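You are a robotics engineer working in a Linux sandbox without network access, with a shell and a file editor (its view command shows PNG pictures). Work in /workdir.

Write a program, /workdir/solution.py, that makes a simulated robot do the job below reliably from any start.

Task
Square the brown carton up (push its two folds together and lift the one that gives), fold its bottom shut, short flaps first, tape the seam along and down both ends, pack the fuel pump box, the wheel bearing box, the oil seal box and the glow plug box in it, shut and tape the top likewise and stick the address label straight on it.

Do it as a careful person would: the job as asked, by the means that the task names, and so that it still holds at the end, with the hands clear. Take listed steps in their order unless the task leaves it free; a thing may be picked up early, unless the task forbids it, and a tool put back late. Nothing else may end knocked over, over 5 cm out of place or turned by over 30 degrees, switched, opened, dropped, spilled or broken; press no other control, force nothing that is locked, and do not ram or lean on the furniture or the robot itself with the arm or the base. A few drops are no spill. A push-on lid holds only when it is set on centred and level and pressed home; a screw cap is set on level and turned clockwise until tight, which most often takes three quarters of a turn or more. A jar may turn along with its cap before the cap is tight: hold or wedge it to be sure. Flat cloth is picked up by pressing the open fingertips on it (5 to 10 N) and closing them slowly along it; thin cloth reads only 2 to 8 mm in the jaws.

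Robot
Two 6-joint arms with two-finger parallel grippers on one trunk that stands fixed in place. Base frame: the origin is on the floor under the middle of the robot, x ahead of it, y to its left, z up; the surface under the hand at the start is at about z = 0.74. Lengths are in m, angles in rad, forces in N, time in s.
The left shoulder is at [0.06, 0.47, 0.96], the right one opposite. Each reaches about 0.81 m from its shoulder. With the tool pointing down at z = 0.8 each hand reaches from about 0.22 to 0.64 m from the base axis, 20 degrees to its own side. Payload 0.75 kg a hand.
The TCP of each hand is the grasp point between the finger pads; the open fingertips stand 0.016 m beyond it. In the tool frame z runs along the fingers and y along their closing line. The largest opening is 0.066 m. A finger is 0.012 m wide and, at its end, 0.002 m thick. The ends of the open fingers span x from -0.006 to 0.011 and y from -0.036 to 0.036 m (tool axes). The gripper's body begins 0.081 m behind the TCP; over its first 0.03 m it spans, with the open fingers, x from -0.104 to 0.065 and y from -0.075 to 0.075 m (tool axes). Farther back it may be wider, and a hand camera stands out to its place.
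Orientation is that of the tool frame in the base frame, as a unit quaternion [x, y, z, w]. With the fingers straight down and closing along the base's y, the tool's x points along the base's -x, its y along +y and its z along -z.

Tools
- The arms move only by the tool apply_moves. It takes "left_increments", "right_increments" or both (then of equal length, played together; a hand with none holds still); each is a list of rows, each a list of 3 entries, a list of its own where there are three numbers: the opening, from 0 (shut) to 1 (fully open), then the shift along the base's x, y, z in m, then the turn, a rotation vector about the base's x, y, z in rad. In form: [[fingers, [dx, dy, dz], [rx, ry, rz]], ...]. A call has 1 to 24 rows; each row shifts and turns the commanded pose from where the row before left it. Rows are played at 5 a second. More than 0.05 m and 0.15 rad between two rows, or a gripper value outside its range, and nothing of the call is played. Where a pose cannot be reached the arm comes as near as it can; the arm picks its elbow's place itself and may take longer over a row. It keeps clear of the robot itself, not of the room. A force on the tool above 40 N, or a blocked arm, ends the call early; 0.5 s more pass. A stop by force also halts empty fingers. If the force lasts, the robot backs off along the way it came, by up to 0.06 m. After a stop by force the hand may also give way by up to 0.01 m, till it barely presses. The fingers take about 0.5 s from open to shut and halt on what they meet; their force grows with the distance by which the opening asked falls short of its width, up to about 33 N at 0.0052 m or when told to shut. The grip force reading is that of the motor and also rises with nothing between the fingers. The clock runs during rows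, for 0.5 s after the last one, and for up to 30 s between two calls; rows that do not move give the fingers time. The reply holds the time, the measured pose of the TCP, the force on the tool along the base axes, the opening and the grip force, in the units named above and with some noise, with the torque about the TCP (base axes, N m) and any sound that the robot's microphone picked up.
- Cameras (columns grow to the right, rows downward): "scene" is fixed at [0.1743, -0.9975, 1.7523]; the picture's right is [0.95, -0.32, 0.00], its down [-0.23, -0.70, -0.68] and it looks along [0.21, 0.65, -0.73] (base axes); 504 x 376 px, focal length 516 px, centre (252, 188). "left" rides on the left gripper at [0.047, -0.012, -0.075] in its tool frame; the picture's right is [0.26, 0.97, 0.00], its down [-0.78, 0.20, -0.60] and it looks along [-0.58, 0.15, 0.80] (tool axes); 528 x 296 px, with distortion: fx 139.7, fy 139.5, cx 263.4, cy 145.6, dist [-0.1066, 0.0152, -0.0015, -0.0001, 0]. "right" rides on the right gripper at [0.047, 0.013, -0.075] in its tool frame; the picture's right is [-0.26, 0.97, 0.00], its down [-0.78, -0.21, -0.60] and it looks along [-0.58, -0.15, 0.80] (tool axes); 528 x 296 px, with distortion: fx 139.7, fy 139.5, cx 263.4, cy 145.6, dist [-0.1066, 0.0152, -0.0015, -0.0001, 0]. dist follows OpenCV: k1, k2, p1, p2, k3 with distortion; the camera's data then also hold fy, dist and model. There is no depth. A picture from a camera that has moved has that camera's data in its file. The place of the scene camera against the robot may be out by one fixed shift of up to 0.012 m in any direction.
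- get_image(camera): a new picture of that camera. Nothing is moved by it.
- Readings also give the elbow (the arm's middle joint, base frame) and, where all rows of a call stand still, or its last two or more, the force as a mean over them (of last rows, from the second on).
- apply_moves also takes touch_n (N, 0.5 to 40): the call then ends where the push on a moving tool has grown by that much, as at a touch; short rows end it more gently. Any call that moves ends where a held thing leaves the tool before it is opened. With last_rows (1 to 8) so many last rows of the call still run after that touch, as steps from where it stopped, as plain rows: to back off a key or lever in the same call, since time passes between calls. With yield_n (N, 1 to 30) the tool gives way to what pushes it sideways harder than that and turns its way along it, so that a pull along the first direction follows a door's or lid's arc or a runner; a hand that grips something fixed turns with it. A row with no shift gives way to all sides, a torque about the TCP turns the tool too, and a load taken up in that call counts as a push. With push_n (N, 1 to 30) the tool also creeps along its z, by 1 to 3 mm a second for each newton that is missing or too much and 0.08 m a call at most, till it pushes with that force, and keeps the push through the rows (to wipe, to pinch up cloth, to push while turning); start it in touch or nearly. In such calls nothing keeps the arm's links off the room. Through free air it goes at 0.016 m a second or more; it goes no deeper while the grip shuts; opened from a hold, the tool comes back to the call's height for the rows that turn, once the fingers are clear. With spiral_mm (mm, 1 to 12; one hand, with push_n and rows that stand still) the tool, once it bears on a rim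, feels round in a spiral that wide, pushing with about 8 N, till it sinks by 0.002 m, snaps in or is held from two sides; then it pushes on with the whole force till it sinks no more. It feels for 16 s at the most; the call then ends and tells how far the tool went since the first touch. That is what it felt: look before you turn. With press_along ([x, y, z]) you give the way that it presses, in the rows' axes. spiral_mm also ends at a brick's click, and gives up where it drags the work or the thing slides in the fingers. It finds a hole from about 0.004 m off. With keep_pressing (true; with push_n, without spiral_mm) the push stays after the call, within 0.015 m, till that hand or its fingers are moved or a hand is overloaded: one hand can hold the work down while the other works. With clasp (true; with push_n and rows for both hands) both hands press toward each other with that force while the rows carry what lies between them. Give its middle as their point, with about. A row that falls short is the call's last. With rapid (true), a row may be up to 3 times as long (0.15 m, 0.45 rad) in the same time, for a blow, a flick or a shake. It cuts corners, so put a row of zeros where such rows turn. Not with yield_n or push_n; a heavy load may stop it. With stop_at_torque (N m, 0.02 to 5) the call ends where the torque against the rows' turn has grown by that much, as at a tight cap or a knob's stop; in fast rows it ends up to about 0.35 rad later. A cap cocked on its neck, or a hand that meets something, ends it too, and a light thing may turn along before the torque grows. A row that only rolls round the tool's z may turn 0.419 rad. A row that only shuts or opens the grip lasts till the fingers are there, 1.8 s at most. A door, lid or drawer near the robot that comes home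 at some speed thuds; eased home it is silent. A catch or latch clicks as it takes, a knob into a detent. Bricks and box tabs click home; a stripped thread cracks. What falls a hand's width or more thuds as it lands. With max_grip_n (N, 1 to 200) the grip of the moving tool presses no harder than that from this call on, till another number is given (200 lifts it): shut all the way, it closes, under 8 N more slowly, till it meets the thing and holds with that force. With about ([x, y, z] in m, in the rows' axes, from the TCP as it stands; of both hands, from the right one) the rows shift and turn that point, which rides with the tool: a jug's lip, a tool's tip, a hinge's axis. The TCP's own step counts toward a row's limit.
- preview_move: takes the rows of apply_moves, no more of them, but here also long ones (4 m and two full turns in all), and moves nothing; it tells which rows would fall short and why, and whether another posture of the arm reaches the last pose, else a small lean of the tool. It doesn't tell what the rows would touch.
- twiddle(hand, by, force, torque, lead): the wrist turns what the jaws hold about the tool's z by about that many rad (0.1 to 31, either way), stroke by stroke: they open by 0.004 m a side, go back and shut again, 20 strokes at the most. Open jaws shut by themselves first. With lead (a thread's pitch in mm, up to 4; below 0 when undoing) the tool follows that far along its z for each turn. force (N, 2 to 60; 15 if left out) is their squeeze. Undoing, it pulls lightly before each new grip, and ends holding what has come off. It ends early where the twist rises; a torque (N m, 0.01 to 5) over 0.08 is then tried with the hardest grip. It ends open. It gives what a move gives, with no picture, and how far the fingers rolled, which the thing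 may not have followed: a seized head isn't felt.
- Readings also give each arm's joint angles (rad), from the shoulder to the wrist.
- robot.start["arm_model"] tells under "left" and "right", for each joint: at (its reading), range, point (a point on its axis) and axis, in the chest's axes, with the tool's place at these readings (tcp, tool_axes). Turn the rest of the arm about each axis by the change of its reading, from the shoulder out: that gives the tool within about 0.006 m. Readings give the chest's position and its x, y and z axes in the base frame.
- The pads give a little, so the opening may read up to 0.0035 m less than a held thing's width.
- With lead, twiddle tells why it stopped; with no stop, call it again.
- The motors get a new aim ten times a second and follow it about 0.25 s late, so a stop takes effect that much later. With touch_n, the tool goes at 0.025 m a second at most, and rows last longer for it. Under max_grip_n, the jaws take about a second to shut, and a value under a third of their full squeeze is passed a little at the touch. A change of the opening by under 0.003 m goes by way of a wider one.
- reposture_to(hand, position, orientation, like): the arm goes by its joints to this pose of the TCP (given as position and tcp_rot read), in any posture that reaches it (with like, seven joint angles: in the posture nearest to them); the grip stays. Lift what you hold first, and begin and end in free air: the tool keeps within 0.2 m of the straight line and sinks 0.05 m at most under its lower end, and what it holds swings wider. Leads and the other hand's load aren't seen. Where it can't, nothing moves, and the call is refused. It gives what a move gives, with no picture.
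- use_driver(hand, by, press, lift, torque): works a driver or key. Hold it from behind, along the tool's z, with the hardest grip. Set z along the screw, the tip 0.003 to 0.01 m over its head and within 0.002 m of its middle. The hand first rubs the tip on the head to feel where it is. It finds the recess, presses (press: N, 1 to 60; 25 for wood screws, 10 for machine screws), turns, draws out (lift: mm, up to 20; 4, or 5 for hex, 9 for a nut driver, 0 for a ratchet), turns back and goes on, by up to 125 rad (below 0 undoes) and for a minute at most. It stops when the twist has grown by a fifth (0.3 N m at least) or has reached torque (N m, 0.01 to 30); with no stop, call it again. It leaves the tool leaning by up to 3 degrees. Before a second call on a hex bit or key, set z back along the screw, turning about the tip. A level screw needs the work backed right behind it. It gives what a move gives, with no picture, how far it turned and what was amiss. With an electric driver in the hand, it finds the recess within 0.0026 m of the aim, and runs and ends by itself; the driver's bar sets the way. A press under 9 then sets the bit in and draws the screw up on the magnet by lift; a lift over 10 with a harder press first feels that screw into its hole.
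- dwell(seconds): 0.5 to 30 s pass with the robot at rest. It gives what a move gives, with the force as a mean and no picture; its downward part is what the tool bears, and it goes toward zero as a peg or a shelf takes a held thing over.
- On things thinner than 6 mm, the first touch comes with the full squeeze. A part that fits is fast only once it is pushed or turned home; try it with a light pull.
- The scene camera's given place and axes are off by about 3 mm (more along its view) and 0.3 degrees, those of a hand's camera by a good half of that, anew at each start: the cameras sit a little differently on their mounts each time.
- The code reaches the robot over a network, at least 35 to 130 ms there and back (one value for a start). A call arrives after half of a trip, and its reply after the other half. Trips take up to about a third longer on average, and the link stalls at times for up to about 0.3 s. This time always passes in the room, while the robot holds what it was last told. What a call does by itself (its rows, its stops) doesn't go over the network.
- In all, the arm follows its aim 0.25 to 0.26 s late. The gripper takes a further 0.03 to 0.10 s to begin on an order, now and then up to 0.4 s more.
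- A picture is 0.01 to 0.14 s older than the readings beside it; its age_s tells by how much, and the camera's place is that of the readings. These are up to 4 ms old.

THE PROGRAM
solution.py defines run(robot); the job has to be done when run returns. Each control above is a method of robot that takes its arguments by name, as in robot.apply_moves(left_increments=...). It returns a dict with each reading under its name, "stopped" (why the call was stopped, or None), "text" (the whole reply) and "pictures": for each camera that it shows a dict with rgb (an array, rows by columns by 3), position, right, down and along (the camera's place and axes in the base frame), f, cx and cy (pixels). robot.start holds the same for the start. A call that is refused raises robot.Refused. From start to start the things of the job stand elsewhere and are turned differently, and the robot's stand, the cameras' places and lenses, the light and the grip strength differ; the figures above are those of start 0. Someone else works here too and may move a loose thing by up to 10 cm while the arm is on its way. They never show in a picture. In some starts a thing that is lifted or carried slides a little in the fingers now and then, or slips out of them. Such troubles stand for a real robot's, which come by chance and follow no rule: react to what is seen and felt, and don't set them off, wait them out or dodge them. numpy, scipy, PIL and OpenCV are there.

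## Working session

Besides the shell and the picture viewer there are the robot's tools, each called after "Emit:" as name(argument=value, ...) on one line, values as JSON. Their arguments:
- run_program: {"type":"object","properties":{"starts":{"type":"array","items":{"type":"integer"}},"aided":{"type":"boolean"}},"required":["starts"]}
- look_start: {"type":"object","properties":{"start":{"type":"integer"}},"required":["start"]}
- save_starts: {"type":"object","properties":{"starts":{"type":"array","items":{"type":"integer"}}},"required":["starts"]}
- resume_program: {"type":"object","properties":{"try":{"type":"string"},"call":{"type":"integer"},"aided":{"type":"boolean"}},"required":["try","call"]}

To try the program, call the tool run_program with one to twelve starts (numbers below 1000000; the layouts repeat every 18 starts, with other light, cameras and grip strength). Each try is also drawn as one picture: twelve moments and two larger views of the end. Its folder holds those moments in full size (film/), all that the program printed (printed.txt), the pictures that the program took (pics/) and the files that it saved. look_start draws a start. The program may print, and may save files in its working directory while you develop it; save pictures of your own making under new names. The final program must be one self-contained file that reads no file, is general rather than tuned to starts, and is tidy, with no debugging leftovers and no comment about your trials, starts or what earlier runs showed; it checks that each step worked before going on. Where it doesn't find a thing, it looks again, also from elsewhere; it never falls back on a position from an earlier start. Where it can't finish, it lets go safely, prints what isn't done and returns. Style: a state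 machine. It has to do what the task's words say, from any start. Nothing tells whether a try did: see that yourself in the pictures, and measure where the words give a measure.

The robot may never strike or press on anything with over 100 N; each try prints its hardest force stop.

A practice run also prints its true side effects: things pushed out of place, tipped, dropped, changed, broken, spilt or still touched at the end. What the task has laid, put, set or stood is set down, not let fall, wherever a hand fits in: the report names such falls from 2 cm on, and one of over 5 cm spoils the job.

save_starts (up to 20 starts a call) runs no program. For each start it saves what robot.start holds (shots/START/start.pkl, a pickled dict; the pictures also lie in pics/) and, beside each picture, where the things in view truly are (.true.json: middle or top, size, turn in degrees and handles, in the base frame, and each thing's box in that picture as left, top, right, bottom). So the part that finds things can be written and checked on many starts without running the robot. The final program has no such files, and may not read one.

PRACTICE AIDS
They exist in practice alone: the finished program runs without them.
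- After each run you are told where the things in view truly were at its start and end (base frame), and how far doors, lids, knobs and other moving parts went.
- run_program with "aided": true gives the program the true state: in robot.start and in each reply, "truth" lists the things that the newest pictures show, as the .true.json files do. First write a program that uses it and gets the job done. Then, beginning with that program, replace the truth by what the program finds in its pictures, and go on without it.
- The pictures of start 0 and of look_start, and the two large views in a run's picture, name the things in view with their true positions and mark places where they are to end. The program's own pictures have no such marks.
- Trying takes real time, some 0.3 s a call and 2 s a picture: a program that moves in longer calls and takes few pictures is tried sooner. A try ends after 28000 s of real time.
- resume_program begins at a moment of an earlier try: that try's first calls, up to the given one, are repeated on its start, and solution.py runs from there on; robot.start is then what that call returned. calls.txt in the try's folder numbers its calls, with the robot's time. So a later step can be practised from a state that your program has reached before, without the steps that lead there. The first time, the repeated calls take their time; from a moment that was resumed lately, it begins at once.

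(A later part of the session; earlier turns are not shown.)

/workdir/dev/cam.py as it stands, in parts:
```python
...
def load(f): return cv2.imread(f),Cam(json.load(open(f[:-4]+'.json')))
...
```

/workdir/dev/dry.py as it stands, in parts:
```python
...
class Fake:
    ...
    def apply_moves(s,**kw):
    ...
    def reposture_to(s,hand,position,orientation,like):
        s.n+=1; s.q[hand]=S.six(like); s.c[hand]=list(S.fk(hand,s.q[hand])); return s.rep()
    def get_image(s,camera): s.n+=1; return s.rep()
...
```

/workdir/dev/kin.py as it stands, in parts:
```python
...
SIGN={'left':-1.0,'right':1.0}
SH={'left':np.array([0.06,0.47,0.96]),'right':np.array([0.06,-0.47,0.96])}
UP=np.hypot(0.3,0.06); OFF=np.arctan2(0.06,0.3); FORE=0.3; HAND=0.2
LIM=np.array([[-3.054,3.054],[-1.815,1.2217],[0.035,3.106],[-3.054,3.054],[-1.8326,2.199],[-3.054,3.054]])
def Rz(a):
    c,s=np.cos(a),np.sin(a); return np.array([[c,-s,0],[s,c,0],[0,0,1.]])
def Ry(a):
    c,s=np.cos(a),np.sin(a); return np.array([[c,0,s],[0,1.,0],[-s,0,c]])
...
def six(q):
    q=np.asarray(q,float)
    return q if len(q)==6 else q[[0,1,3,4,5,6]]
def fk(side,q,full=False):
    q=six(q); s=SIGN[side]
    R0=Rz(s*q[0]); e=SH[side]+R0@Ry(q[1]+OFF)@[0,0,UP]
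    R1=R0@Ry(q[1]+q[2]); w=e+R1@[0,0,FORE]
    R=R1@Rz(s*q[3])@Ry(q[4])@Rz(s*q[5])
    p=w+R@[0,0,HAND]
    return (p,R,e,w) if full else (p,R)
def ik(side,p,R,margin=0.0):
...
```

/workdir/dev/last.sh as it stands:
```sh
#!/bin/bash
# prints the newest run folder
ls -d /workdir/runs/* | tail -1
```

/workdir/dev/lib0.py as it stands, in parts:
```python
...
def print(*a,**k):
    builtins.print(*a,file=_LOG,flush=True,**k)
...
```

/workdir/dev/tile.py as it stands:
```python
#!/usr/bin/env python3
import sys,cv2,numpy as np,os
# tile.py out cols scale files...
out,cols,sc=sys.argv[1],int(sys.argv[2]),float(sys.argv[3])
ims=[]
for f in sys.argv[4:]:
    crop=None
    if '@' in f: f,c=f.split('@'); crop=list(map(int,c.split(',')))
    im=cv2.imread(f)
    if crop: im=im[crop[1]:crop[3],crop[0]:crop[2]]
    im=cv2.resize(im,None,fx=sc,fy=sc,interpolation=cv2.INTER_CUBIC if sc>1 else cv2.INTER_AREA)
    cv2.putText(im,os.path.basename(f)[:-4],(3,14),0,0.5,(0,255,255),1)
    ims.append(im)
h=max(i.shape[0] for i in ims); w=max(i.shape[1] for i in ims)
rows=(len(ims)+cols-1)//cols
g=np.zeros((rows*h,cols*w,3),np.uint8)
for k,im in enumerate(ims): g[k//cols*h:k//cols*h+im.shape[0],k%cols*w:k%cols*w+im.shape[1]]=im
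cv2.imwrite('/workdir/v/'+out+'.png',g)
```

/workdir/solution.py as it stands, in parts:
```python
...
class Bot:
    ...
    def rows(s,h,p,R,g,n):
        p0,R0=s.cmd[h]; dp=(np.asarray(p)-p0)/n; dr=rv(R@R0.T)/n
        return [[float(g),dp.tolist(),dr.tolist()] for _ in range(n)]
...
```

View /workdir/v/out.png

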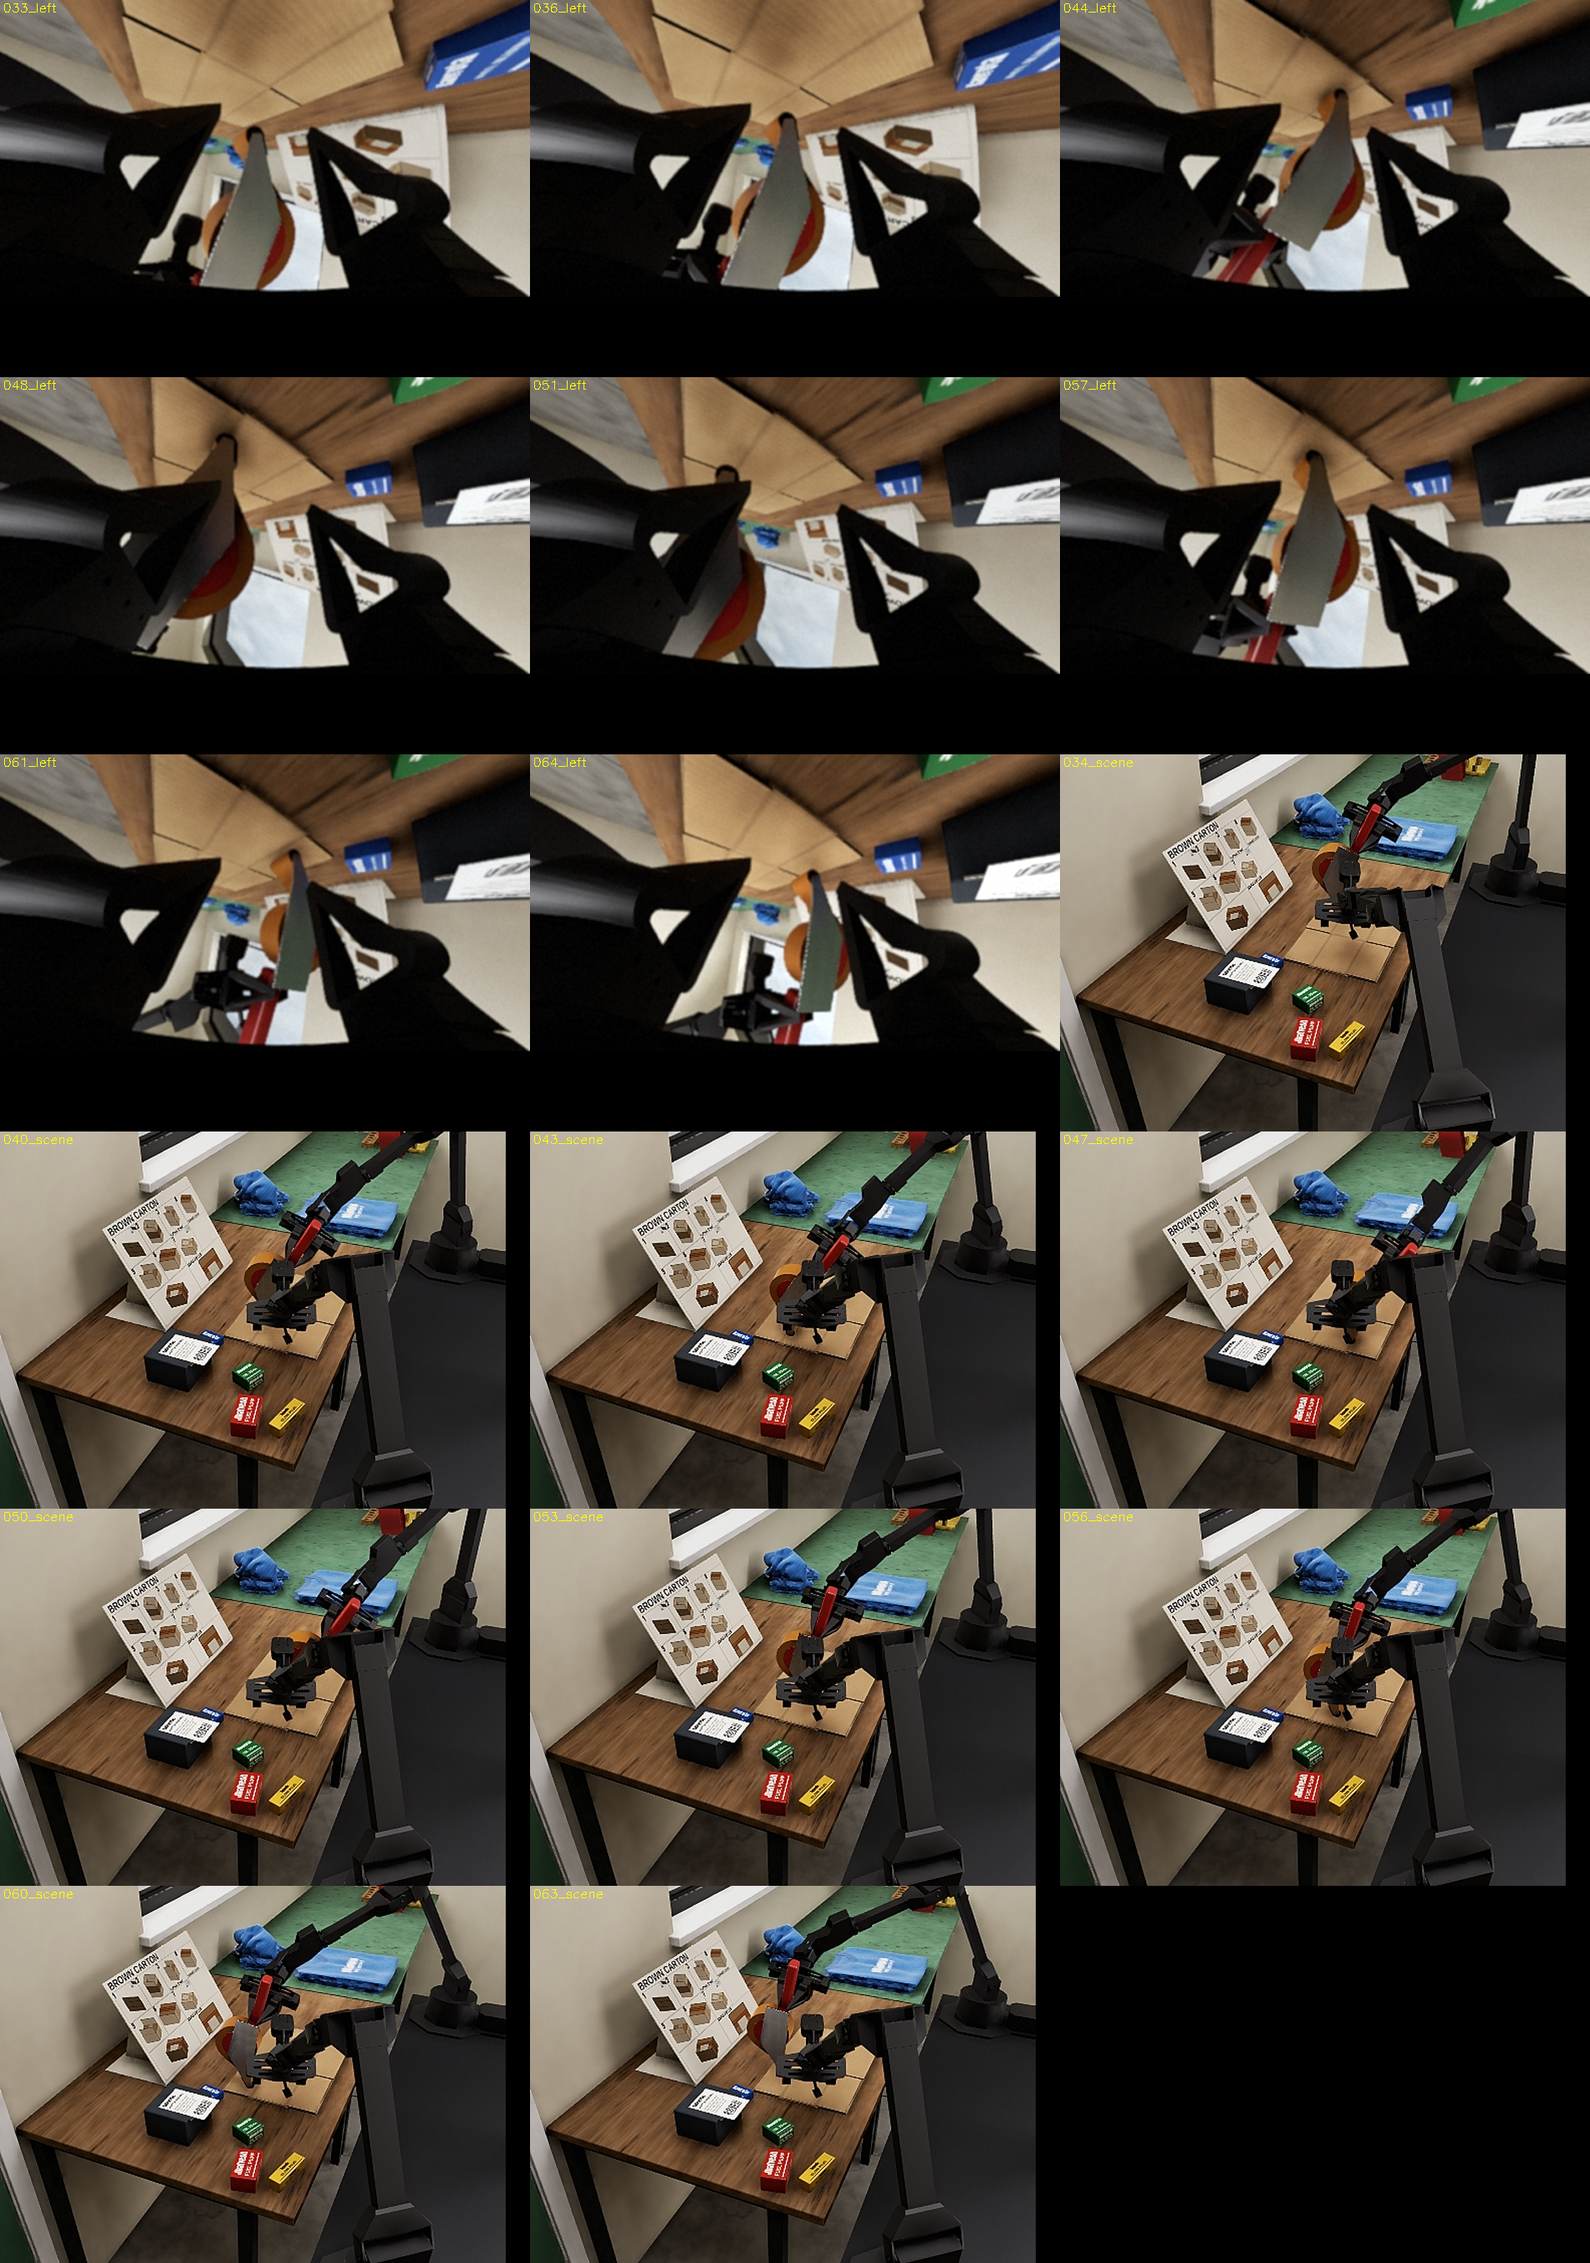

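```bash
cd /workdir; cat dev/e4.py; cat runs/016_start16/log.txt | cut -c1-170 | sed -n 1,45p; head -5 runs/022_start1/calls.txt | cut -c1-200; tail -3 runs/022_start1/calls.txt | cut -c1-200; cat dev/layouts.py | head -40
```

```text
def run(robot):
    b=Bot(robot)
    P=lambda x,y,z: np.array([0.475+x,-0.077+y,z])
    RL=tool(-60,45,0); RR=tool(25,58,90)
    yw=-0.095
    jmove(b,left=(tip(P(0,-0.02,0.85),RL),RL,1.0),right=(low(P(-0.135,yw,0.85),RR),RR,1.0))
    b.move(left=(tip(P(0,-0.02,0.77),RL),),right=(low(P(-0.14,yw,0.755),RR),))
    zl=feel(b,'left'); zr=feel(b,'right')
    b.move(left=(b.cmd['left'][0]-[0,0,0.02],))
    b.move(right=(b.cmd['right'][0]+[0,0,0.007],))
    b.move(right=(b.cmd['right'][0]+[0.02,0,0],),step=0.005)
    b.move(right=(b.cmd['right'][0]+[0.006,0,0.022],),step=0.004); b.truth('up')
    hinge=lambda r,a: low(P(-0.0505-r*np.cos(np.radians(a)),yw,0.752+r*np.sin(np.radians(a))),RR)
    for r,a in((0.062,20),(0.055,25),(0.052,35),(0.052,45)):
        b.move(right=(hinge(r,a),),step=0.008); b.truth(f'a{a}')
    b.move(right=(hinge(0.055,10),),step=0.008); b.truth('back')
    for r,a in((0.052,45),(0.052,60),(0.052,75),(0.052,90),(0.052,105),(0.052,120)):
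        b.move(right=(hinge(r,a),),step=0.008); b.truth(f'a{a}')
    b.move(right=(hinge(0.06,80),),step=0.008); b.move(right=(hinge(0.075,30),),step=0.008); b.truth('back')
    robot.dwell(seconds=30); b.n+=1; b.truth('later')
 #1 l J at (465,-81,845) err (-4,6,-16) q (0.91,0.89,1.06,0.23,0.46,-0.30) want (0.91,0.88,1.04,0.23,0.45,-0.30)
 #2 r J at (344,-173,877) err (0,-2,-9) q (1.04,0.17,2.44,1.00,-0.61,1.03) want (1.05,0.15,2.44,1.01,-0.62,1.02)
 #3 l at (466,-84,775) err (-3,3,-6) rot (1,1,0) F (-2,4,6) w 66.0 
 #3 r at (337,-178,788) err (-2,-7,-4) rot (-1,1,-0) F (-1,-2,3) w 66.0 
feel left [ 0.4673 -0.0852  0.775 ] [-3.7, 5.2, 9.3]
feel right [ 0.3367 -0.176   0.782 ] [-6.8, -7.1, 12.6]
 #7 l at (472,-92,774) err (3,-4,17) rot (-2,-0,1) F (-6,8,17) w 66.0 
 #8 r at (337,-176,782) err (-2,-6,-8) rot (-1,1,-0) F (1,-0,0) w 65.6 
 #9 r at (353,-174,785) err (-5,-4,-5) rot (-1,1,-0) F (-3,-3,3) w 66.0 
 #10 r at (356,-175,796) err (-8,-5,-17) rot (-2,2,0) F (-3,-0,-5) w 66.0 
   TRUTH up [brown carton [0.482, -0.087, 0.742] yaw -90.0 tilt 0] bbf=-6.4 btf=0.0 bw=178.0 fbf=0.1 ftf=-0.0 lbf=0.0 ltf=0.0 lw=2.0
 #12 r at (358,-175,796) err (-12,-5,-14) rot (-2,2,1) F (-6,-2,-2) w 66.0 
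   TRUTH a20 [brown carton [0.483, -0.087, 0.742] yaw -89.0 tilt 0] bbf=-6.4 btf=0.0 bw=178.0 fbf=0.1 ftf=-0.0 lbf=0.0 ltf=0.0 lw=2.0
 #14 r at (365,-176,797) err (-13,-5,-15) rot (-2,2,1) F (-6,-3,-1) w 66.0 
   TRUTH a25 [brown carton [0.486, -0.085, 0.742] yaw -88.0 tilt 0] bbf=-7.3 btf=0.0 bw=178.0 fbf=0.1 ftf=0.0 lbf=0.0 ltf=0.0 lw=2.0
 #16 r at (370,-176,796) err (-16,-5,-22) rot (-3,3,1) F (-7,-1,-5) w 66.0 
   TRUTH a35 [brown carton [0.488, -0.083, 0.742] yaw -87.0 tilt 0] bbf=-7.5 btf=0.0 bw=178.0 fbf=0.1 ftf=0.0 lbf=0.0 ltf=0.0 lw=2.0
 #18 r at (375,-176,802) err (-16,-5,-23) rot (-3,3,1) F (-5,-2,-6) w 66.0 
   TRUTH a45 [brown carton [0.49, -0.081, 0.742] yaw -86.0 tilt 0] bbf=-11.8 btf=0.0 bw=178.0 fbf=0.1 ftf=0.0 lbf=0.0 ltf=0.0 lw=2.0 rbf=0.0
 #20 r at (374,-174,794) err (0,-4,-4) rot (-1,1,-1) F (0,-1,0) w 66.0 
   TRUTH back [brown carton [0.491, -0.079, 0.742] yaw -85.0 tilt 0] bbf=-5.3 btf=0.0 bw=178.0 fbf=0.1 ftf=0.0 lbf=0.0 ltf=0.0 lw=2.0
 #22 r at (375,-174,803) err (-16,-4,-22) rot (-2,3,1) F (-5,0,-6) w 66.0 
   TRUTH a45 [brown carton [0.491, -0.079, 0.742] yaw -85.0 tilt 0] bbf=-11.2 btf=0.0 bw=178.0 fbf=0.1 ftf=0.0 lbf=0.0 ltf=0.0 lw=2.0 rbf=0.0
 #24 r at (384,-175,808) err (-19,-5,-26) rot (-3,3,1) F (-6,-1,-7) w 66.0 
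   TRUTH a60 [brown carton [0.494, -0.075, 0.742] yaw -83.0 tilt 0] bbf=-14.6 btf=0.0 bw=178.0 fbf=0.1 ftf=0.1 lbf=0.0 ltf=0.0 lw=2.0 rbf=0.0
 #26 r at (397,-177,811) err (-18,-7,-28) rot (-3,4,0) F (-6,-2,-7) w 66.0 
   TRUTH a75 [brown carton [0.496, -0.069, 0.742] yaw -78.0 tilt 0] bbf=-17.5 btf=0.0 bw=178.0 fbf=0.1 ftf=0.1 lbf=0.0 ltf=0.0 lw=2.0 rbf=0.0
 #28 r at (411,-177,816) err (-17,-7,-25) rot (-2,3,0) F (-7,-4,-3) w 66.0 
   TRUTH a90 [brown carton [0.5, -0.063, 0.742] yaw -74.0 tilt 0] bbf=-21.4 btf=0.0 bw=178.0 fbf=0.1 ftf=0.1 lbf=0.0 ltf=0.0 lw=2.0 rbf=0.0
 #30 r at (427,-175,822) err (-15,-5,-17) rot (-2,2,0) F (-8,-5,-1) w 66.0 
   TRUTH a105 [brown carton [0.501, -0.058, 0.742] yaw -70.0 tilt 0] bbf=-28.1 btf=0.0 bw=178.0 fbf=0.1 ftf=0.1 lbf=0.0 ltf=0.0 lw=2.0 rbf=0.0
 #32 r at (440,-174,818) err (-15,-4,-16) rot (-2,2,1) F (-7,-3,-0) w 66.0 
   TRUTH a120 [brown carton [0.499, -0.057, 0.742] yaw -68.0 tilt 0] bbf=-29.6 btf=0.0 bw=178.0 fbf=0.1 ftf=0.1 lbf=0.0 ltf=0.0 lw=2.0 rbf=0.0
 #34 r at (415,-179,826) err (-3,-9,-22) rot (-2,3,-1) F (3,1,-8) w 66.0 
 #35 r at (364,-172,822) err (1,-2,-3) rot (-1,0,-0) F (1,0,1) w 66.0 
   TRUTH back [brown carton [0.49, -0.066, 0.742] yaw -71.0 tilt 0] bbf=-11.5 btf=0.0 bw=178.0 fbf=0.1 ftf=0.1 lbf=0.0 ltf=0.0 lw=2.0
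   TRUTH later [brown carton [0.489, -0.067, 0.742] yaw -71.0 tilt 0] bbf=-11.5 btf=0.0 bw=178.0 fbf=0.1 ftf=0.1 lbf=0.0 ltf=0.0 lw=2.0
1 2.2 s reposture_to
2 3.8 s reposture_to
3 5.0 s apply_moves
4 5.8 s apply_moves
5 6.5 s apply_moves
54 54.1 s apply_moves
55 54.2 s get_image
56 54.2 s get_image
import sys,json,glob; sys.path.insert(0,'/workdir/dev')
from cam import *
P=[];res=0.003
x0,x1,y0,y1=0.15,0.8,-0.75,0.42
for k in range(18):
    f=glob.glob(f'shots/{k}/pics/*scene.png')[0]; im,c=load(f)
    o=topview(im,c,0.74,x0,x1,y0,y1,res,grid=0)
    px=lambda p:(int((y1-p[1])/res),int((x1-p[0])/res))
    th={}
    for g in glob.glob(f'shots/{k}/pics/*.true.json'):
        t=json.load(open(g)); t=t.get('things',t)
        for x in t: th[x['name']]=x
    for n,x in th.items():
        if 'size' in x and 'centre' in x and 'carton' not in n:
            a=np.radians(x['yaw']); u=np.array([np.cos(a),np.sin(a)]); v=np.array([-u[1],u[0]]); s=x['size']
            cv2.polylines(o,[np.array([px(np.array(x['centre'][:2])+u*i*s[0]/2+v*j*s[1]/2) for i,j in((1,1),(1,-1),(-1,-1),(-1,1))])],True,(255,255,0),1)
    for y in(0,): cv2.line(o,px((x0,y)),px((x1,y)),(0,255,0),1)
    for x in(0.3,0.5): cv2.line(o,px((x,y0)),px((x,y1)),(0,255,0),1)
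    cv2.putText(o,str(k),(3,16),0,0.6,(0,255,255),2); P.append(cv2.copyMakeBorder(o,1,1,1,1,0))
while len(P)%4: P.append(P[0]*0)
cv2.imwrite('v/out.png',np.vstack([np.hstack(P[i:i+4]) for i in range(0,len(P),4)]))
```

```bash
cd /workdir; python3 dev/layouts.py; python3 - <<'EOF'
import json,glob
for k in range(18):
    th={}
    for g in glob.glob(f'shots/{k}/pics/*.true.json'):
        for x in json.load(open(g))['things']: th[x['name']]=x
    s=f'{k:2d} '
    for n,a in (('brown carton','C'),('fuel pump box','R'),('wheel bearing box','B'),('oil seal box','G'),('glow plug box','Y'),('address label','L'),('red tape gun','T')):
        if n in th: t=th[n]; s+=f"{a}({t['centre'][0]*1000:.0f},{t['centre'][1]*1000:.0f},{t['yaw']:.0f}) "
    print(s)
EOF
```

```text
 0 R(496,192,41) B(351,12,-42) G(542,-32,-81) Y(384,192,-143) L(610,83,-90) 
 1 C(425,-127,-90) R(378,225,-78) B(574,17,171) G(428,103,-112) Y(301,192,-104) L(560,133,-90) T(464,-543,10) 
 2 R(520,108,25) B(366,74,-168) G(514,-1,-82) Y(387,147,-177) L(636,106,-72) 
 3 R(510,195,-82) B(407,69,-130) G(516,65,-12) Y(351,204,145) L(633,177,-110) 
 4 C(475,-177,-90) R(499,108,-65) B(361,-5,19) G(504,-23,6) Y(370,138,-94) L(610,83,-90) 
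 5 R(428,136,-9) B(529,-80,-93) G(429,-41,-59) Y(442,51,169) L(560,33,-90) 
 6 R(494,200,-114) B(390,116,-63) G(478,39,173) Y(392,223,106) L(600,175,-97) 
 7 R(479,196,88) B(303,66,-91) G(476,97,156) Y(396,100,-90) L(589,177,-89) 
 8 R(440,286,167) B(324,98,89) G(437,179,-123) Y(328,198,-11) L(561,187,-66) 
 9 C(400,-149,-85) R(417,181,72) B(298,28,-1) G(415,45,-101) Y(300,140,82) L(539,170,-105) 
10 R(470,120,12) B(358,-15,-20) G(456,23,52) Y(332,99,115) L(583,69,-75) 
11 R(316,161,-22) B(316,49,42) G(459,92,54) Y(412,264,-177) L(560,133,-90) 
12 R(407,208,-153) B(298,24,-158) G(388,34,-123) Y(302,192,70) L(560,119,-70) 
13 C(475,-127,-90) R(505,169,-177) B(499,244,-80) G(547,25,79) Y(346,204,92) L(610,133,-90) 
14 C(349,-112,-74) R(413,239,-115) B(344,93,-66) G(446,82,154) Y(298,206,70) L(553,129,-65) 
15 C(394,-104,-85) R(398,248,63) B(355,85,81) G(440,74,-26) Y(308,261,99) L(584,118,-98) 
16 C(475,-77,-90) R(494,179,-130) B(329,95,90) G(417,77,-160) Y(358,207,-109) L(610,183,-90) 
17 R(538,199,98) B(326,71,-90) G(414,127,150) Y(313,199,93) L(587,53,-79) 
```

View /workdir/v/out.png

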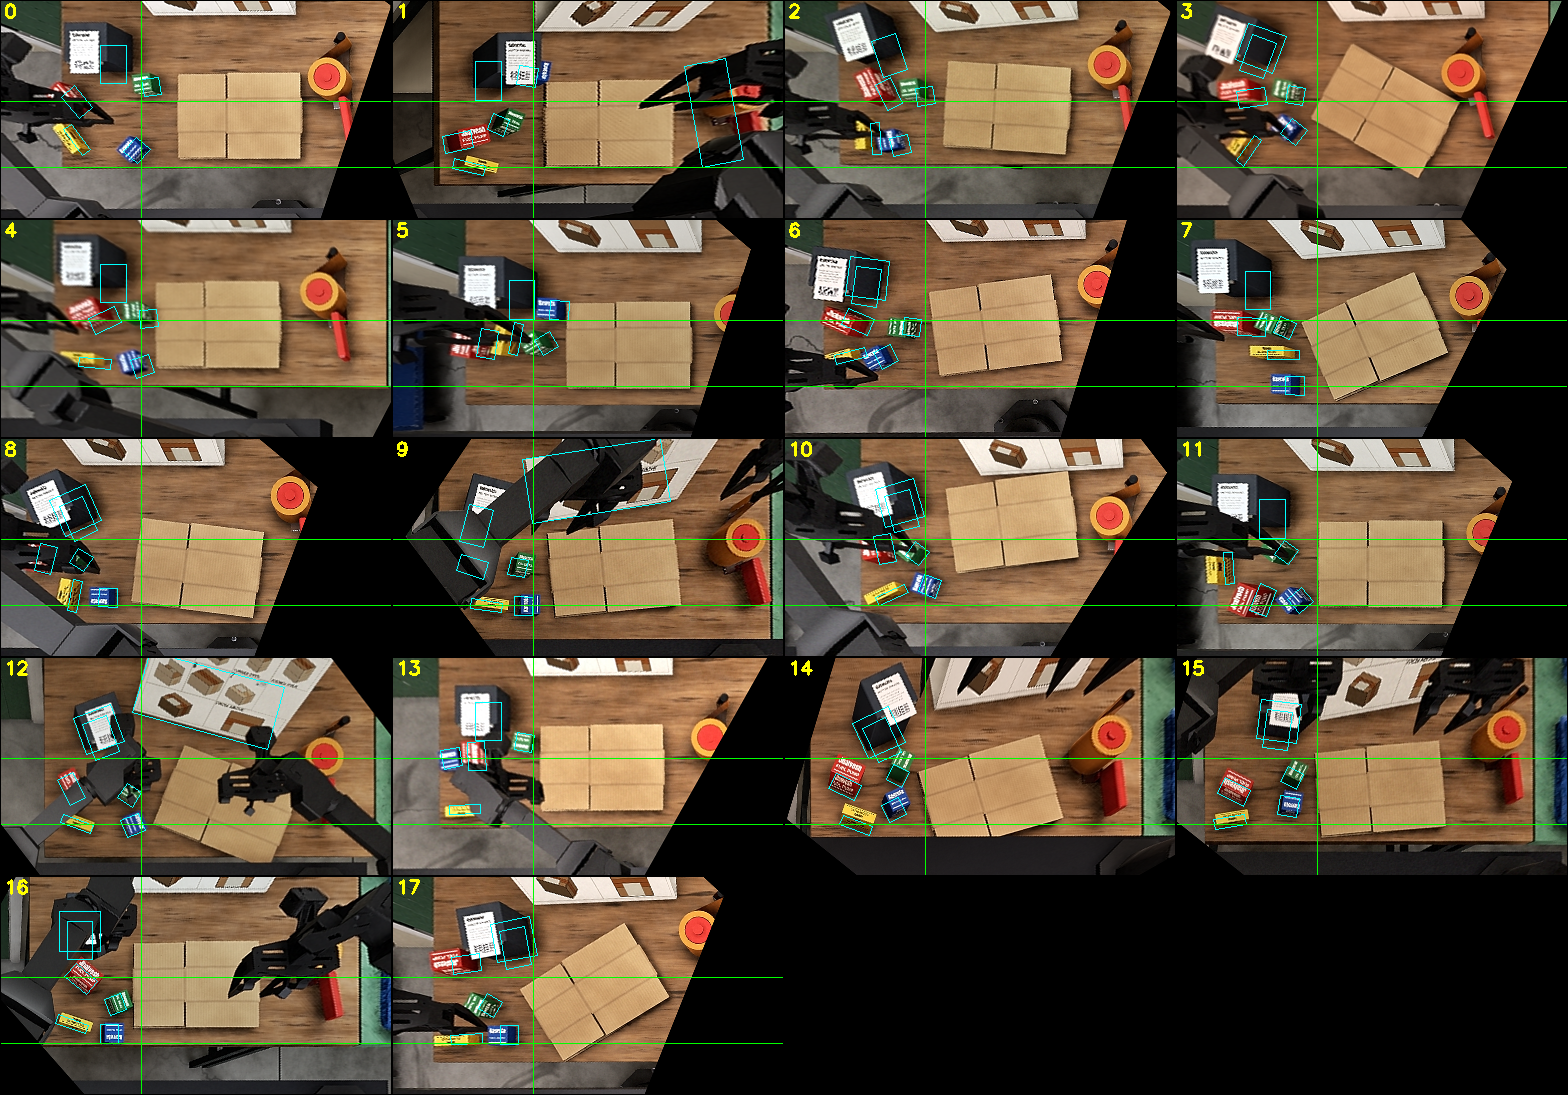

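```bash
cd /workdir; cat > dev/lib1.py <<'EOF'
import time, pickle, cv2, re, glob, builtins, os
from scipy.optimize import least_squares
_LOG=open('log.txt','w')
def print(*a,**k): builtins.print(*a,file=_LOG,flush=True,**k)
DOWN=np.array([[-1.,0,0],[0,1,0],[0,0,-1]]); X,Y,Z=np.eye(3); rad=np.radians; deg=np.degrees
def V(*a): return np.array(a,float)
def rv(R): return Rot.from_matrix(R).as_rotvec()
def mat(v): return Rot.from_rotvec(v).as_matrix()
def unit(v):
    v=np.asarray(v,float); return v/np.linalg.norm(v)
def frame(z,y):
    z=unit(z); y=np.asarray(y,float); y=unit(y-z*(y@z)); return np.column_stack([np.cross(y,z),y,z])
def fm(v,d=0): return '('+','.join(f'{x:.{d}f}' for x in v)+')'
def mm(v): return fm(np.asarray(v)*1000)
def tool(az,tilt,roll=0.0): return Rz(rad(az))@Ry(-rad(tilt))@DOWN@Rz(rad(roll))
def hdir(az): return V(np.cos(rad(az)),np.sin(rad(az)),0)
def tip(p,R): return np.asarray(p,float)-R[:,2]*0.016
def low(p,R,g=1.0):
    y=R[:,1]*(1 if R[2,1]<0 else -1)
    return np.asarray(p,float)-R[:,2]*0.016-y*0.033*g
def ik_near(side,p,R,q0):
    s=SIGN[side]; w=np.asarray(p)-R[:,2]*HAND-SH[side]
    az=np.arctan2(w[1],w[0]); r=np.hypot(w[0],w[1]); d=np.linalg.norm(w)
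    c=(d*d-UP*UP-FORE*FORE)/(2*UP*FORE)
    if abs(c)>1: return None
    b=np.arccos(c); a=np.arctan2(r,w[2])-np.arctan2(FORE*np.sin(b),UP+FORE*np.cos(b))
    q1=a-OFF; q2=b+OFF
    M=(Rz(az)@Ry(q1+q2)).T@R
    best=None
    for sg in (1,-1):
        q4=sg*np.arccos(np.clip(M[2,2],-1,1))
        q3=np.arctan2(sg*M[1,2],sg*M[0,2]); q5=np.arctan2(sg*M[2,1],-sg*M[2,0])
        q=np.array([s*az,q1,q2,s*q3,q4,s*q5]); q=q0+(q-q0+np.pi)%(2*np.pi)-np.pi
        if best is None or np.abs(q-q0).sum()<np.abs(best-q0).sum(): best=q
    return best
def margin(q): return min((q-LIM[:,0]).min(),(LIM[:,1]-q).min(),abs(q[4]),q[2]-OFF)
def follow(side,q,poses):
    """least margin along straight moves through poses, and the last joints"""
    m=9.0; p0,R0=fk(side,q)
    for p1,R1,*_ in poses:
        dr=rv(R1@R0.T); n=int(max(1,np.linalg.norm(p1-p0)/0.02,np.linalg.norm(dr)/0.06))
        for i in range(1,n+1):
            q2=ik_near(side,p0+(p1-p0)*i/n,mat(dr*i/n)@R0,q)
            if q2 is None: return -1.0,q
            if np.abs(q2-q).max()>0.6: return -2.0,q2
            q=q2; m=min(m,margin(q))
            if m<0: return m,q
        p0,R0=p1,R1
    return m,q
class Bot:
    def __init__(s,robot):
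        s.r=robot; s.last=robot.start; s.n=0; s.quiet=False; s.ctx={}
        s.cmd={h:list(s.meas(h)) for h in ('left','right')}
        s.grip={h:min(1.0,s.last[h+'_gripper_width']/0.066) for h in ('left','right')}
        s.hist=[]
        if os.path.exists('/workdir/dev/resume.txt'):
            t,n=open('/workdir/dev/resume.txt').read().split(); s.n=int(n)
            s.hist=[h for h in pickle.load(open(f'/workdir/runs/{t}/states.pkl','rb')) if h[0]<=s.n]
            _,s.cmd,s.grip,s.ctx,s.last=pickle.loads(pickle.dumps(s.hist[-1]))
    def save(s):
        s.hist.append(pickle.loads(pickle.dumps((s.n,s.cmd,s.grip,s.ctx,{k:v for k,v in s.last.items() if k not in('pictures','truth')}))))
        pickle.dump(s.hist,open('states.pkl','wb'))
    def mark(s,name): s.save(); print(f'=== {name} at call {s.n}')
    def meas(s,h): return np.array(s.last[h+'_position']),Rot.from_quat(s.last[h+'_tcp_rot']).as_matrix()
    def q(s,h): return six(s.last[h+'_joint angles'])
    def F(s,h): return np.array(s.last[h+'_contact_force'])
    def width(s,h): return s.last[h+'_gripper_width']
    def move(s,step=0.04,turn=0.14,tag='',hold=0,**kw):
        """each hand: one target (p,R,g) or a list of them"""
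        tg={h:kw.pop(h) for h in ('left','right') if h in kw}
        for h in tg:
            out=[]; cur=[*s.cmd[h],s.grip[h]]
            for t in (tg[h] if isinstance(tg[h],list) else [tg[h]]):
                t=list(t)+[None]*2; cur=[c if v is None else (np.asarray(v,float) if i<2 else v) for i,(c,v) in enumerate(zip(cur,t))]; out.append(cur)
            tg[h]=out
            m,q=follow(h,s.q(h),out)
            if m<0.05: print('   PATH',tag,h,round(m,2),fm(q,2))
        k=max(len(t) for t in tg.values()); rows={h:[] for h in tg}; prev={h:[*s.cmd[h],s.grip[h]] for h in tg}
        for j in range(k):
            nx={h:t[min(j,len(t)-1)] for h,t in tg.items()}
            d={h:(nx[h][0]-prev[h][0],rv(nx[h][1]@prev[h][1].T)) for h in tg}
            n=int(max(max(1,np.ceil(np.linalg.norm(a)/step),np.ceil(np.linalg.norm(b)/turn)) for a,b in d.values()))
            for h in tg: rows[h]+=[[float(prev[h][2]+(nx[h][2]-prev[h][2])*(i+1)/n),(d[h][0]/n).tolist(),(d[h][1]/n).tolist()] for i in range(n)]
            prev=nx
        for h in tg: rows[h]+=[[float(prev[h][2]),[0,0,0],[0,0,0]]]*hold
        for i in range(0,len(rows[h]),24):
            s.last=s.r.apply_moves(**{h+'_increments':rows[h][i:i+24] for h in tg},**kw)
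            s.n+=1; s.notes()
            if s.last['stopped']: break
        for h,t in prev.items():
            s.cmd[h]=[t[0],t[1]]; s.grip[h]=t[2]
            p,R=s.meas(h)
            if not s.quiet: print(f"{tag} #{s.n} {h[0]} {mm(p)} e{mm(p-t[0])} r{fm(deg(rv(R@t[1].T)))} F{fm(s.F(h))} w{s.width(h)*1000:.1f} {s.last['stopped'] or ''}")
            if s.last['stopped'] or any(k.startswith(h+' hand out of reach') for k in s.last): s.cmd[h]=[p,R]
        s.save()
        if any('out of reach' in k for k in s.last): raise RuntimeError('short')
        return s.last
    def by(s,h,d,g=None,**kw): return s.move(**{h:(s.cmd[h][0]+d,None,g)},**kw)
    def notes(s):
        for l in s.last['text'].split('\n'):
            if not re.match(r"(time_s|left_|right_|chest |(left|right) joints allow)",l): print('      NOTE',l[:200])
    def pic(s,c):
        r=s.r.get_image(camera=c); s.n+=1; s.save(); return r
    def goto(s,h,poses,g=None,tag=''):
        """joint move to poses[0] in a posture from which the rest can be followed"""
        p,R=poses[0][:2]
        c=[(min(follow(h,q,poses[1:])[0],margin(q),0.4)-0.01*np.abs(q-s.q(h)).sum(),q) for q in ik(h,p,R)]
        if not c: print('   NO IK',h,mm(p)); raise RuntimeError('no ik')
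        m,q=max(c,key=lambda t:t[0])
        s.last=s.r.reposture_to(hand=h,position=[float(v) for v in p],orientation=Rot.from_matrix(R).as_quat().tolist(),like=np.insert(q,2,0).tolist()); s.n+=1; s.notes()
        s.cmd[h]=[np.asarray(p,float),R]; s.save()
        print(f"{tag} #{s.n} {h[0]} J {mm(s.meas(h)[0])} e{mm(s.meas(h)[0]-p)} q{fm(s.q(h),2)} margin {m:.2f}")
        if g is not None and g!=s.grip[h]: s.move(**{h:(None,None,g)})
    def settle(s,n=4,tol=0.001,tag='',**tg):
        """drive the measured pose to the target"""
        qt,s.quiet=s.quiet,True
        for i in range(n):
            e={h:(t[0]-s.meas(h)[0],rv(t[1]@s.meas(h)[1].T)) for h,t in tg.items()}
            if all(np.abs(a).max()<tol and np.abs(b).max()<0.02 for a,b in e.values()): break
            s.move(**{h:(s.cmd[h][0]+a*0.8,mat(b*0.5)@s.cmd[h][1]) for h,(a,b) in e.items()})
        s.quiet=qt
        for h,t in tg.items(): print(f"{tag} #{s.n} {h[0]} settled {i} off{mm(s.meas(h)[0]-t[0])} r{fm(deg(rv(s.meas(h)[1]@t[1].T)))} F{fm(s.F(h))}")
    def feel(s,h,d=-Z,step=0.004,lim=6.0,n=20):
        qt,s.quiet=s.quiet,True
        for i in range(n):
            s.by(h,d*step)
            if -s.F(h)@d>lim: break
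        s.quiet=qt; print(f'feel #{s.n}',h,mm(s.meas(h)[0]),'e',mm(s.meas(h)[0]-s.cmd[h][0]),fm(s.F(h)))
LONG,SHORT,T,FLAP=0.22,0.15,0.0035,0.076
WALLS=('front','right','back','left'); HALF={'front':0.0505,'back':0.0505,'left':0.047,'right':0.047}
class Carton:
    """o: middle; R: columns u (A to B), n, w (toward the bottom flaps)"""
    def __init__(s,o,R,th,fl=None): s.o,s.R,s.th,s.fl=o,R,th,fl or {}
    def corner(s,k,w=0.0):
        e=V(np.cos(rad(s.th)),np.sin(rad(s.th)),0)*SHORT/2; a=X*LONG/2
        return s.o+s.R@([-a-e,a-e,a+e,-a+e]['ABCD'.index(k) if isinstance(k,str) else k%4]+Z*w)
    def wall(s,n):
        i=WALLS.index(n); P,Q=s.corner(i),s.corner(i+1); e=unit(Q-P); out=np.cross(e,s.R[:,2])
        return (P+Q)/2+out*T/2,e,out
    def flap(s,n,end,r=FLAP,a=None,along=0.0):
        c,e,out=s.wall(n); w=s.R[:,2]*(1 if end=='bottom' else -1); a=rad(s.fl.get((n,end),0.0) if a is None else a)
        return c+w*HALF[n]+(w*np.cos(a)-out*np.sin(a))*r+e*along
def truth(b,tag='',cams=('scene',)):
    d={}
    for c in cams: d.update({t['name']:t for t in b.pic(c).get('truth',[])})
    b.things=d; old=b.ctx.get('c'); fl=dict(old[3]) if old else {}; th=old[2] if old else 2.0
    parts=[]
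    for n,t in d.items():
        w=n.split()
        if n=='brown carton': parts.append(('front',None,t))
        elif n.startswith('brown carton') and 'now' in t:
            if w[3]=='wall': parts.append((w[2],None,t)); th=180-t['now'] if w[2]=='back' else t['now']
            else: parts.append((w[2],w[3],t)); fl[w[2],w[3]]=t['now']
    if not parts: print('   no carton seen'); return Carton(*old) if old else None
    def res(x):
        c=Carton(x[:3],mat(x[3:]),th,fl); r=[]
        for n,end,t in parts:
            r+=list((c.wall(n)[0] if end is None else c.flap(n,end,FLAP/2))-t['centre'])
        return r
    best=min((least_squares(res,np.r_[parts[0][2]['centre'],rv(R0)]) for R0 in ([old[1]] if old else [])+[np.column_stack([-Y,Z,-X]),np.column_stack([-Y,X,Z])]),key=lambda r:r.cost)
    c=Carton(best.x[:3],mat(best.x[3:]),th,fl); b.ctx['c']=(c.o,c.R,th,fl); b.save()
    print(f"   TRUTH {tag} #{b.n} o{mm(c.o)} u{fm(c.R[:,0],2)} az{deg(np.arctan2(c.R[1,0],c.R[0,0])):.0f} w{fm(c.R[:,2],2)} th={th:.1f} "+' '.join(f'{n[0]}{e[0]}={a:.0f}' for (n,e),a in sorted(fl.items()) if abs(a)>0.7)+f' [{len(parts)} {np.abs(best.fun).max()*1000:.0f}]')
    return c
EOF
cat > dev/mk.sh <<'EOF'
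#!/bin/bash
# mk.sh exp.py [try call]
cd /workdir/dev
(sed '/^if __name__/,$d' kin.py; cat lib1.py; cat $1) > ../solution.py
if [ -n "$2" ]; then echo "$2 $3" > resume.txt; else rm -f resume.txt; fi
python3 -m py_compile ../solution.py
EOF
cat > dev/show.sh <<'EOF'
#!/bin/bash
cat $(/workdir/dev/last.sh)/log.txt | cut -c1-${2:-170} | tail -n ${1:-80}; tail -n 4 $(/workdir/dev/last.sh)/printed.txt | cut -c1-200
EOF
cat > dev/f1.py <<'EOF'
def run(robot):
    b=Bot(robot); c=truth(b,'start',('scene','right'))
    ax=-c.R[:,2]; az=deg(np.arctan2(ax[1],ax[0]))
    E=c.flap('back','bottom',along=0.11-0.045); E[2]=0.742     # near edge, 45 mm from D
    g=0.45; psi=15; slope=40
    def hand(lift,psi):   # tool axes with the flap's plane rising by lift
        n=Z*np.cos(rad(lift))+ax*np.sin(rad(lift)); d=ax*np.cos(rad(lift))-Z*np.sin(rad(lift))
        return frame(d*np.cos(rad(psi))-c.R[:,0]*np.sin(rad(psi)),n*sgn)
    P0=V(0.39,-0.20,0.991)
    for sgn in (1,-1):
        RR=hand(slope,psi)
        if RR[:,0]@c.R[:,0]<0: break        # camera toward A
    RL=tool(-60,45,0); H=c.wall('left')[0]
    RS=hand(90,25)
    plan=[(low(E-ax*0.015+Z*0.1,RR,g),RR),(low(E-ax*0.015,RR,g),RR),(E+ax*0.03+Z*0.16,RR),(P0+Z*0.02,RS)]
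    b.goto('left',[(tip(H+Z*0.1,RL),RL),(tip(H,RL),RL)],1.0); b.goto('right',plan,g)
    b.move(left=(tip(H+Z*0.025,RL),),right=(low(E-ax*0.015+Z*0.015,RR,g),))
    b.settle(right=(low(E-ax*0.015+Z*0.012,RR,g),RR))
    b.feel('left'); b.by('left',-Z*0.015); b.feel('right',step=0.003,lim=5); b.pic('right'); b.mark('down')
    b.by('right',Z*0.005)
    b.by('right',ax*0.02,step=0.004); b.pic('right')
    for i in range(4): b.by('right',ax*0.002+Z*0.005); 
    truth(b,'hook',('right',)); b.mark('hooked')
    b.move(right=(None,None,0.0),hold=2); truth(b,'pinch',('right',))
    b.by('left',Z*0.12); truth(b,'free')
    b.move(right=(E+ax*0.03+Z*0.16,RR),step=0.02); truth(b,'lifted',('scene','right'))
    b.move(right=(P0+Z*0.02,RS),step=0.02,turn=0.1); truth(b,'hanging',('scene','right')); b.mark('hanging')
EOF
dev/mk.sh f1.py
```

```text
(no output)
```

Emit:
run_program(starts=[1], aided=true)

```text
start 1: the program crashed; ended at 7 s after 6 calls; force stops 0; side effects: none; picture: runs/023_start1/film.png
truly, at the start (base frame, m): brown carton middle [0.425, -0.127, 0.742], turned -90.0 degrees; fuel pump box middle [0.378, 0.225, 0.76], turned -78.0 degrees; brown carton inside top [0.38, -0.127, 0.818], turned -90.0 degrees; wheel bearing box middle [0.574, 0.017, 0.752], turned 171.0 degrees; oil seal box middle [0.428, 0.103, 0.756], turned -112.0 degrees; glow plug box middle [0.301, 0.192, 0.754], turned -104.0 degrees; address label middle [0.56, 0.133, 0.815], turned -90.0 degrees; brown carton back wall middle [0.425, -0.277, 0.751], turned to 178.0 degrees (shut 90.0, open 0.0); brown carton back top flap middle [0.514, -0.277, 0.751], turned to 0.0 degrees (shut 90.0, open 0.0); brown carton back bottom flap middle [0.336, -0.277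, 0.751], turned to 0.0 degrees (shut 90.0, open 0.0); brown carton front top flap middle [0.514, -0.127, 0.742], turned to 0.0 degrees (shut 90.0, open 0.0); brown carton left wall middle [0.425, -0.092, 0.748], turned to 2.0 degrees (shut 90.0, open 0.0); brown carton left top flap middle [0.51, -0.092, 0.748], turned to 0.0 degrees (shut 90.0, open 0.0); brown carton front bottom flap middle [0.336, -0.127, 0.742], turned to 0.0 degrees (shut 90.0, open 0.0); brown carton left bottom flap middle [0.34, -0.092, 0.748], turned to 0.0 degrees (shut 90.0, open 0.0); red tape gun middle [0.464, -0.543, 0.769], turned 10.0 degrees
truly, at the end (base frame, m): brown carton middle [0.425, -0.127, 0.742], turned -90.0 degrees; fuel pump box middle [0.378, 0.225, 0.76], turned -78.0 degrees; brown carton inside top [0.38, -0.127, 0.818], turned -90.0 degrees; wheel bearing box middle [0.574, 0.017, 0.752], turned 171.0 degrees; oil seal box middle [0.428, 0.103, 0.756], turned -112.0 degrees; glow plug box middle [0.301, 0.192, 0.754], turned -104.0 degrees; address label middle [0.56, 0.133, 0.815], turned -90.0 degrees; brown carton left wall middle [0.425, -0.092, 0.748], turned to 2.0 degrees (shut 90.0, open 0.0); brown carton left bottom flap middle [0.34, -0.092, 0.748], turned to 0.0 degrees (shut 90.0, open 0.0); brown carton front bottom flap middle [0.336, -0.127, 0.742], turned to 0.0 degrees (shut 90.0, open 0.0); brown carton left top flap middle [0.51, -0.092, 0.748], turned to 0.0 degrees (shut 90.0, open 0.0); brown carton back bottom flap middle [0.336, -0.277, 0.751], turned to 0.0 degrees (shut 90.0, open 0.0); brown carton front top flap middle [0.514, -0.127, 0.742], turned to 0.0 degrees (shut 90.0, open 0.0); brown carton back wall middle [0.425, -0.277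, 0.751], turned to 178.0 degrees (shut 90.0, open 0.0); brown carton back top flap middle [0.514, -0.277, 0.751], turned to 0.0 degrees (shut 90.0, open 0.0); label feeder middle [0.586, 0.133, 0.777], turned -90.0 degrees
truly, parts that move: brown carton back wall turns from 90 (shut) to 0 (open) degrees: 178 at the start, 178 to 178 on the way, 178 at the end; brown carton back top flap turns from 90 (shut) to 0 (open) degrees: 0 at the start, 0 to 0 on the way, 0 at the end; brown carton back bottom flap turns from 90 (shut) to 0 (open) degrees: 0 at the start, 0 to 0 on the way, 0 at the end; brown carton front top flap turns from 90 (shut) to 0 (open) degrees: 0 at the start, 0 to 0 on the way, 0 at the end; brown carton left wall turns from 90 (shut) to 0 (open) degrees: 2 at the start, 2 to 2 on the way, 2 at the end; brown carton left top flap turns from 90 (shut) to 0 (open) degrees: 0 at the start, 0 to 0 on the way, 0 at the end; brown carton front bottom flap turns from 90 (shut) to 0 (open) degrees: 0 at the start, 0 to 0 on the way, 0 at the end; brown carton left bottom flap turns from 90 (shut) to 0 (open) degrees: 0 at the start, 0 to 0 on the way, 0 at the end
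Traceback (most recent call last):
  File "solution.py", line 217, in run
    b.move(left=(tip(H+Z*0.025,RL),),right=(low(E-ax*0.015+Z*0.015,RR,g),))
    ~~~~~~^^^^^^^^^^^^^^^^^^^^^^^^^^^^^^^^^^^^^^^^^^^^^^^^^^^^^^^^^^^^^^^^^
  File "solution.py", line 133, in move
    if any('out of reach' in k for k in s.last): raise RuntimeError('short')
                                                 ^^^^^^^^^^^^^^^^^^^^^^^^^^^
RuntimeError: short
```

```bash
cd /workdir; dev/show.sh; python3 dev/tile.py out 3 1 $(ls $(dev/last.sh)/pics/*.png | grep -v /000_)
```

```text
   TRUTH start #2 o(425,-202,746) u(0.00,-1.00,0.00) az-90 w(-1.00,-0.00,0.00) th=2.0  [9 1]
 #3 l J (419,-74,846) e(-1,8,-14) q(0.97,0.77,1.30,0.16,0.33,-0.20) margin 0.11
 #4 r J (281,-218,857) e(-0,-2,-6) q(1.22,0.09,2.61,1.31,-0.67,1.20) margin -0.12
 #5 r (281,-218,858) e(-0,-2,-6) r(-1,1,-0) F(2,1,-1) w30.0 
      NOTE right hand out of reach, approached as far as the arm can: row 1 (row 1: the arm would meet the robot's body; short by 0.012 m and 0.0 rad)
 #6 l (419,-77,824) e(-0,5,40) r(1,1,0) F(0,0,1) w66.0 
 #6 r (282,-217,845) e(0,-1,67) r(-0,1,-0) F(0,1,0) w30.0 
  File "solution.py", line 133, in move
    if any('out of reach' in k for k in s.last): raise RuntimeError('short')
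                                                 ^^^^^^^^^^^^^^^^^^^^^^^^^^^
RuntimeError: short
```

```bash
cd /workdir; cat > dev/f2.py <<'EOF'
def run(robot):
    b=Bot(robot); out=[]
    for roll in (90,-90):
      for az,tilt in ((0,30),(0,40),(0,50),(30,30),(30,40),(30,50),(30,60),(60,40),(60,50),(60,60)):
        R=tool(az,tilt,roll); g=0.45
        p0=low(V(0.45,-0.2,0.742),R,g); p1=low(V(0.19,-0.2,0.742),R,g)
        try: b.goto('right',[(p0+Z*0.12,R),(p0,R),(p0-X*0.15,R)],g)
        except Exception as e: print('fail',e); continue
        rows=[[g,[0,0,-0.12],[0,0,0]]]+[[g,[-0.012,0,0],[0,0,0]]]*21
        r=robot.preview_move(right_increments=rows)
        print(roll,az,tilt,r['text'][:330].replace('\n',' | '))
EOF
dev/mk.sh f2.py
```

```text
(no output)
```

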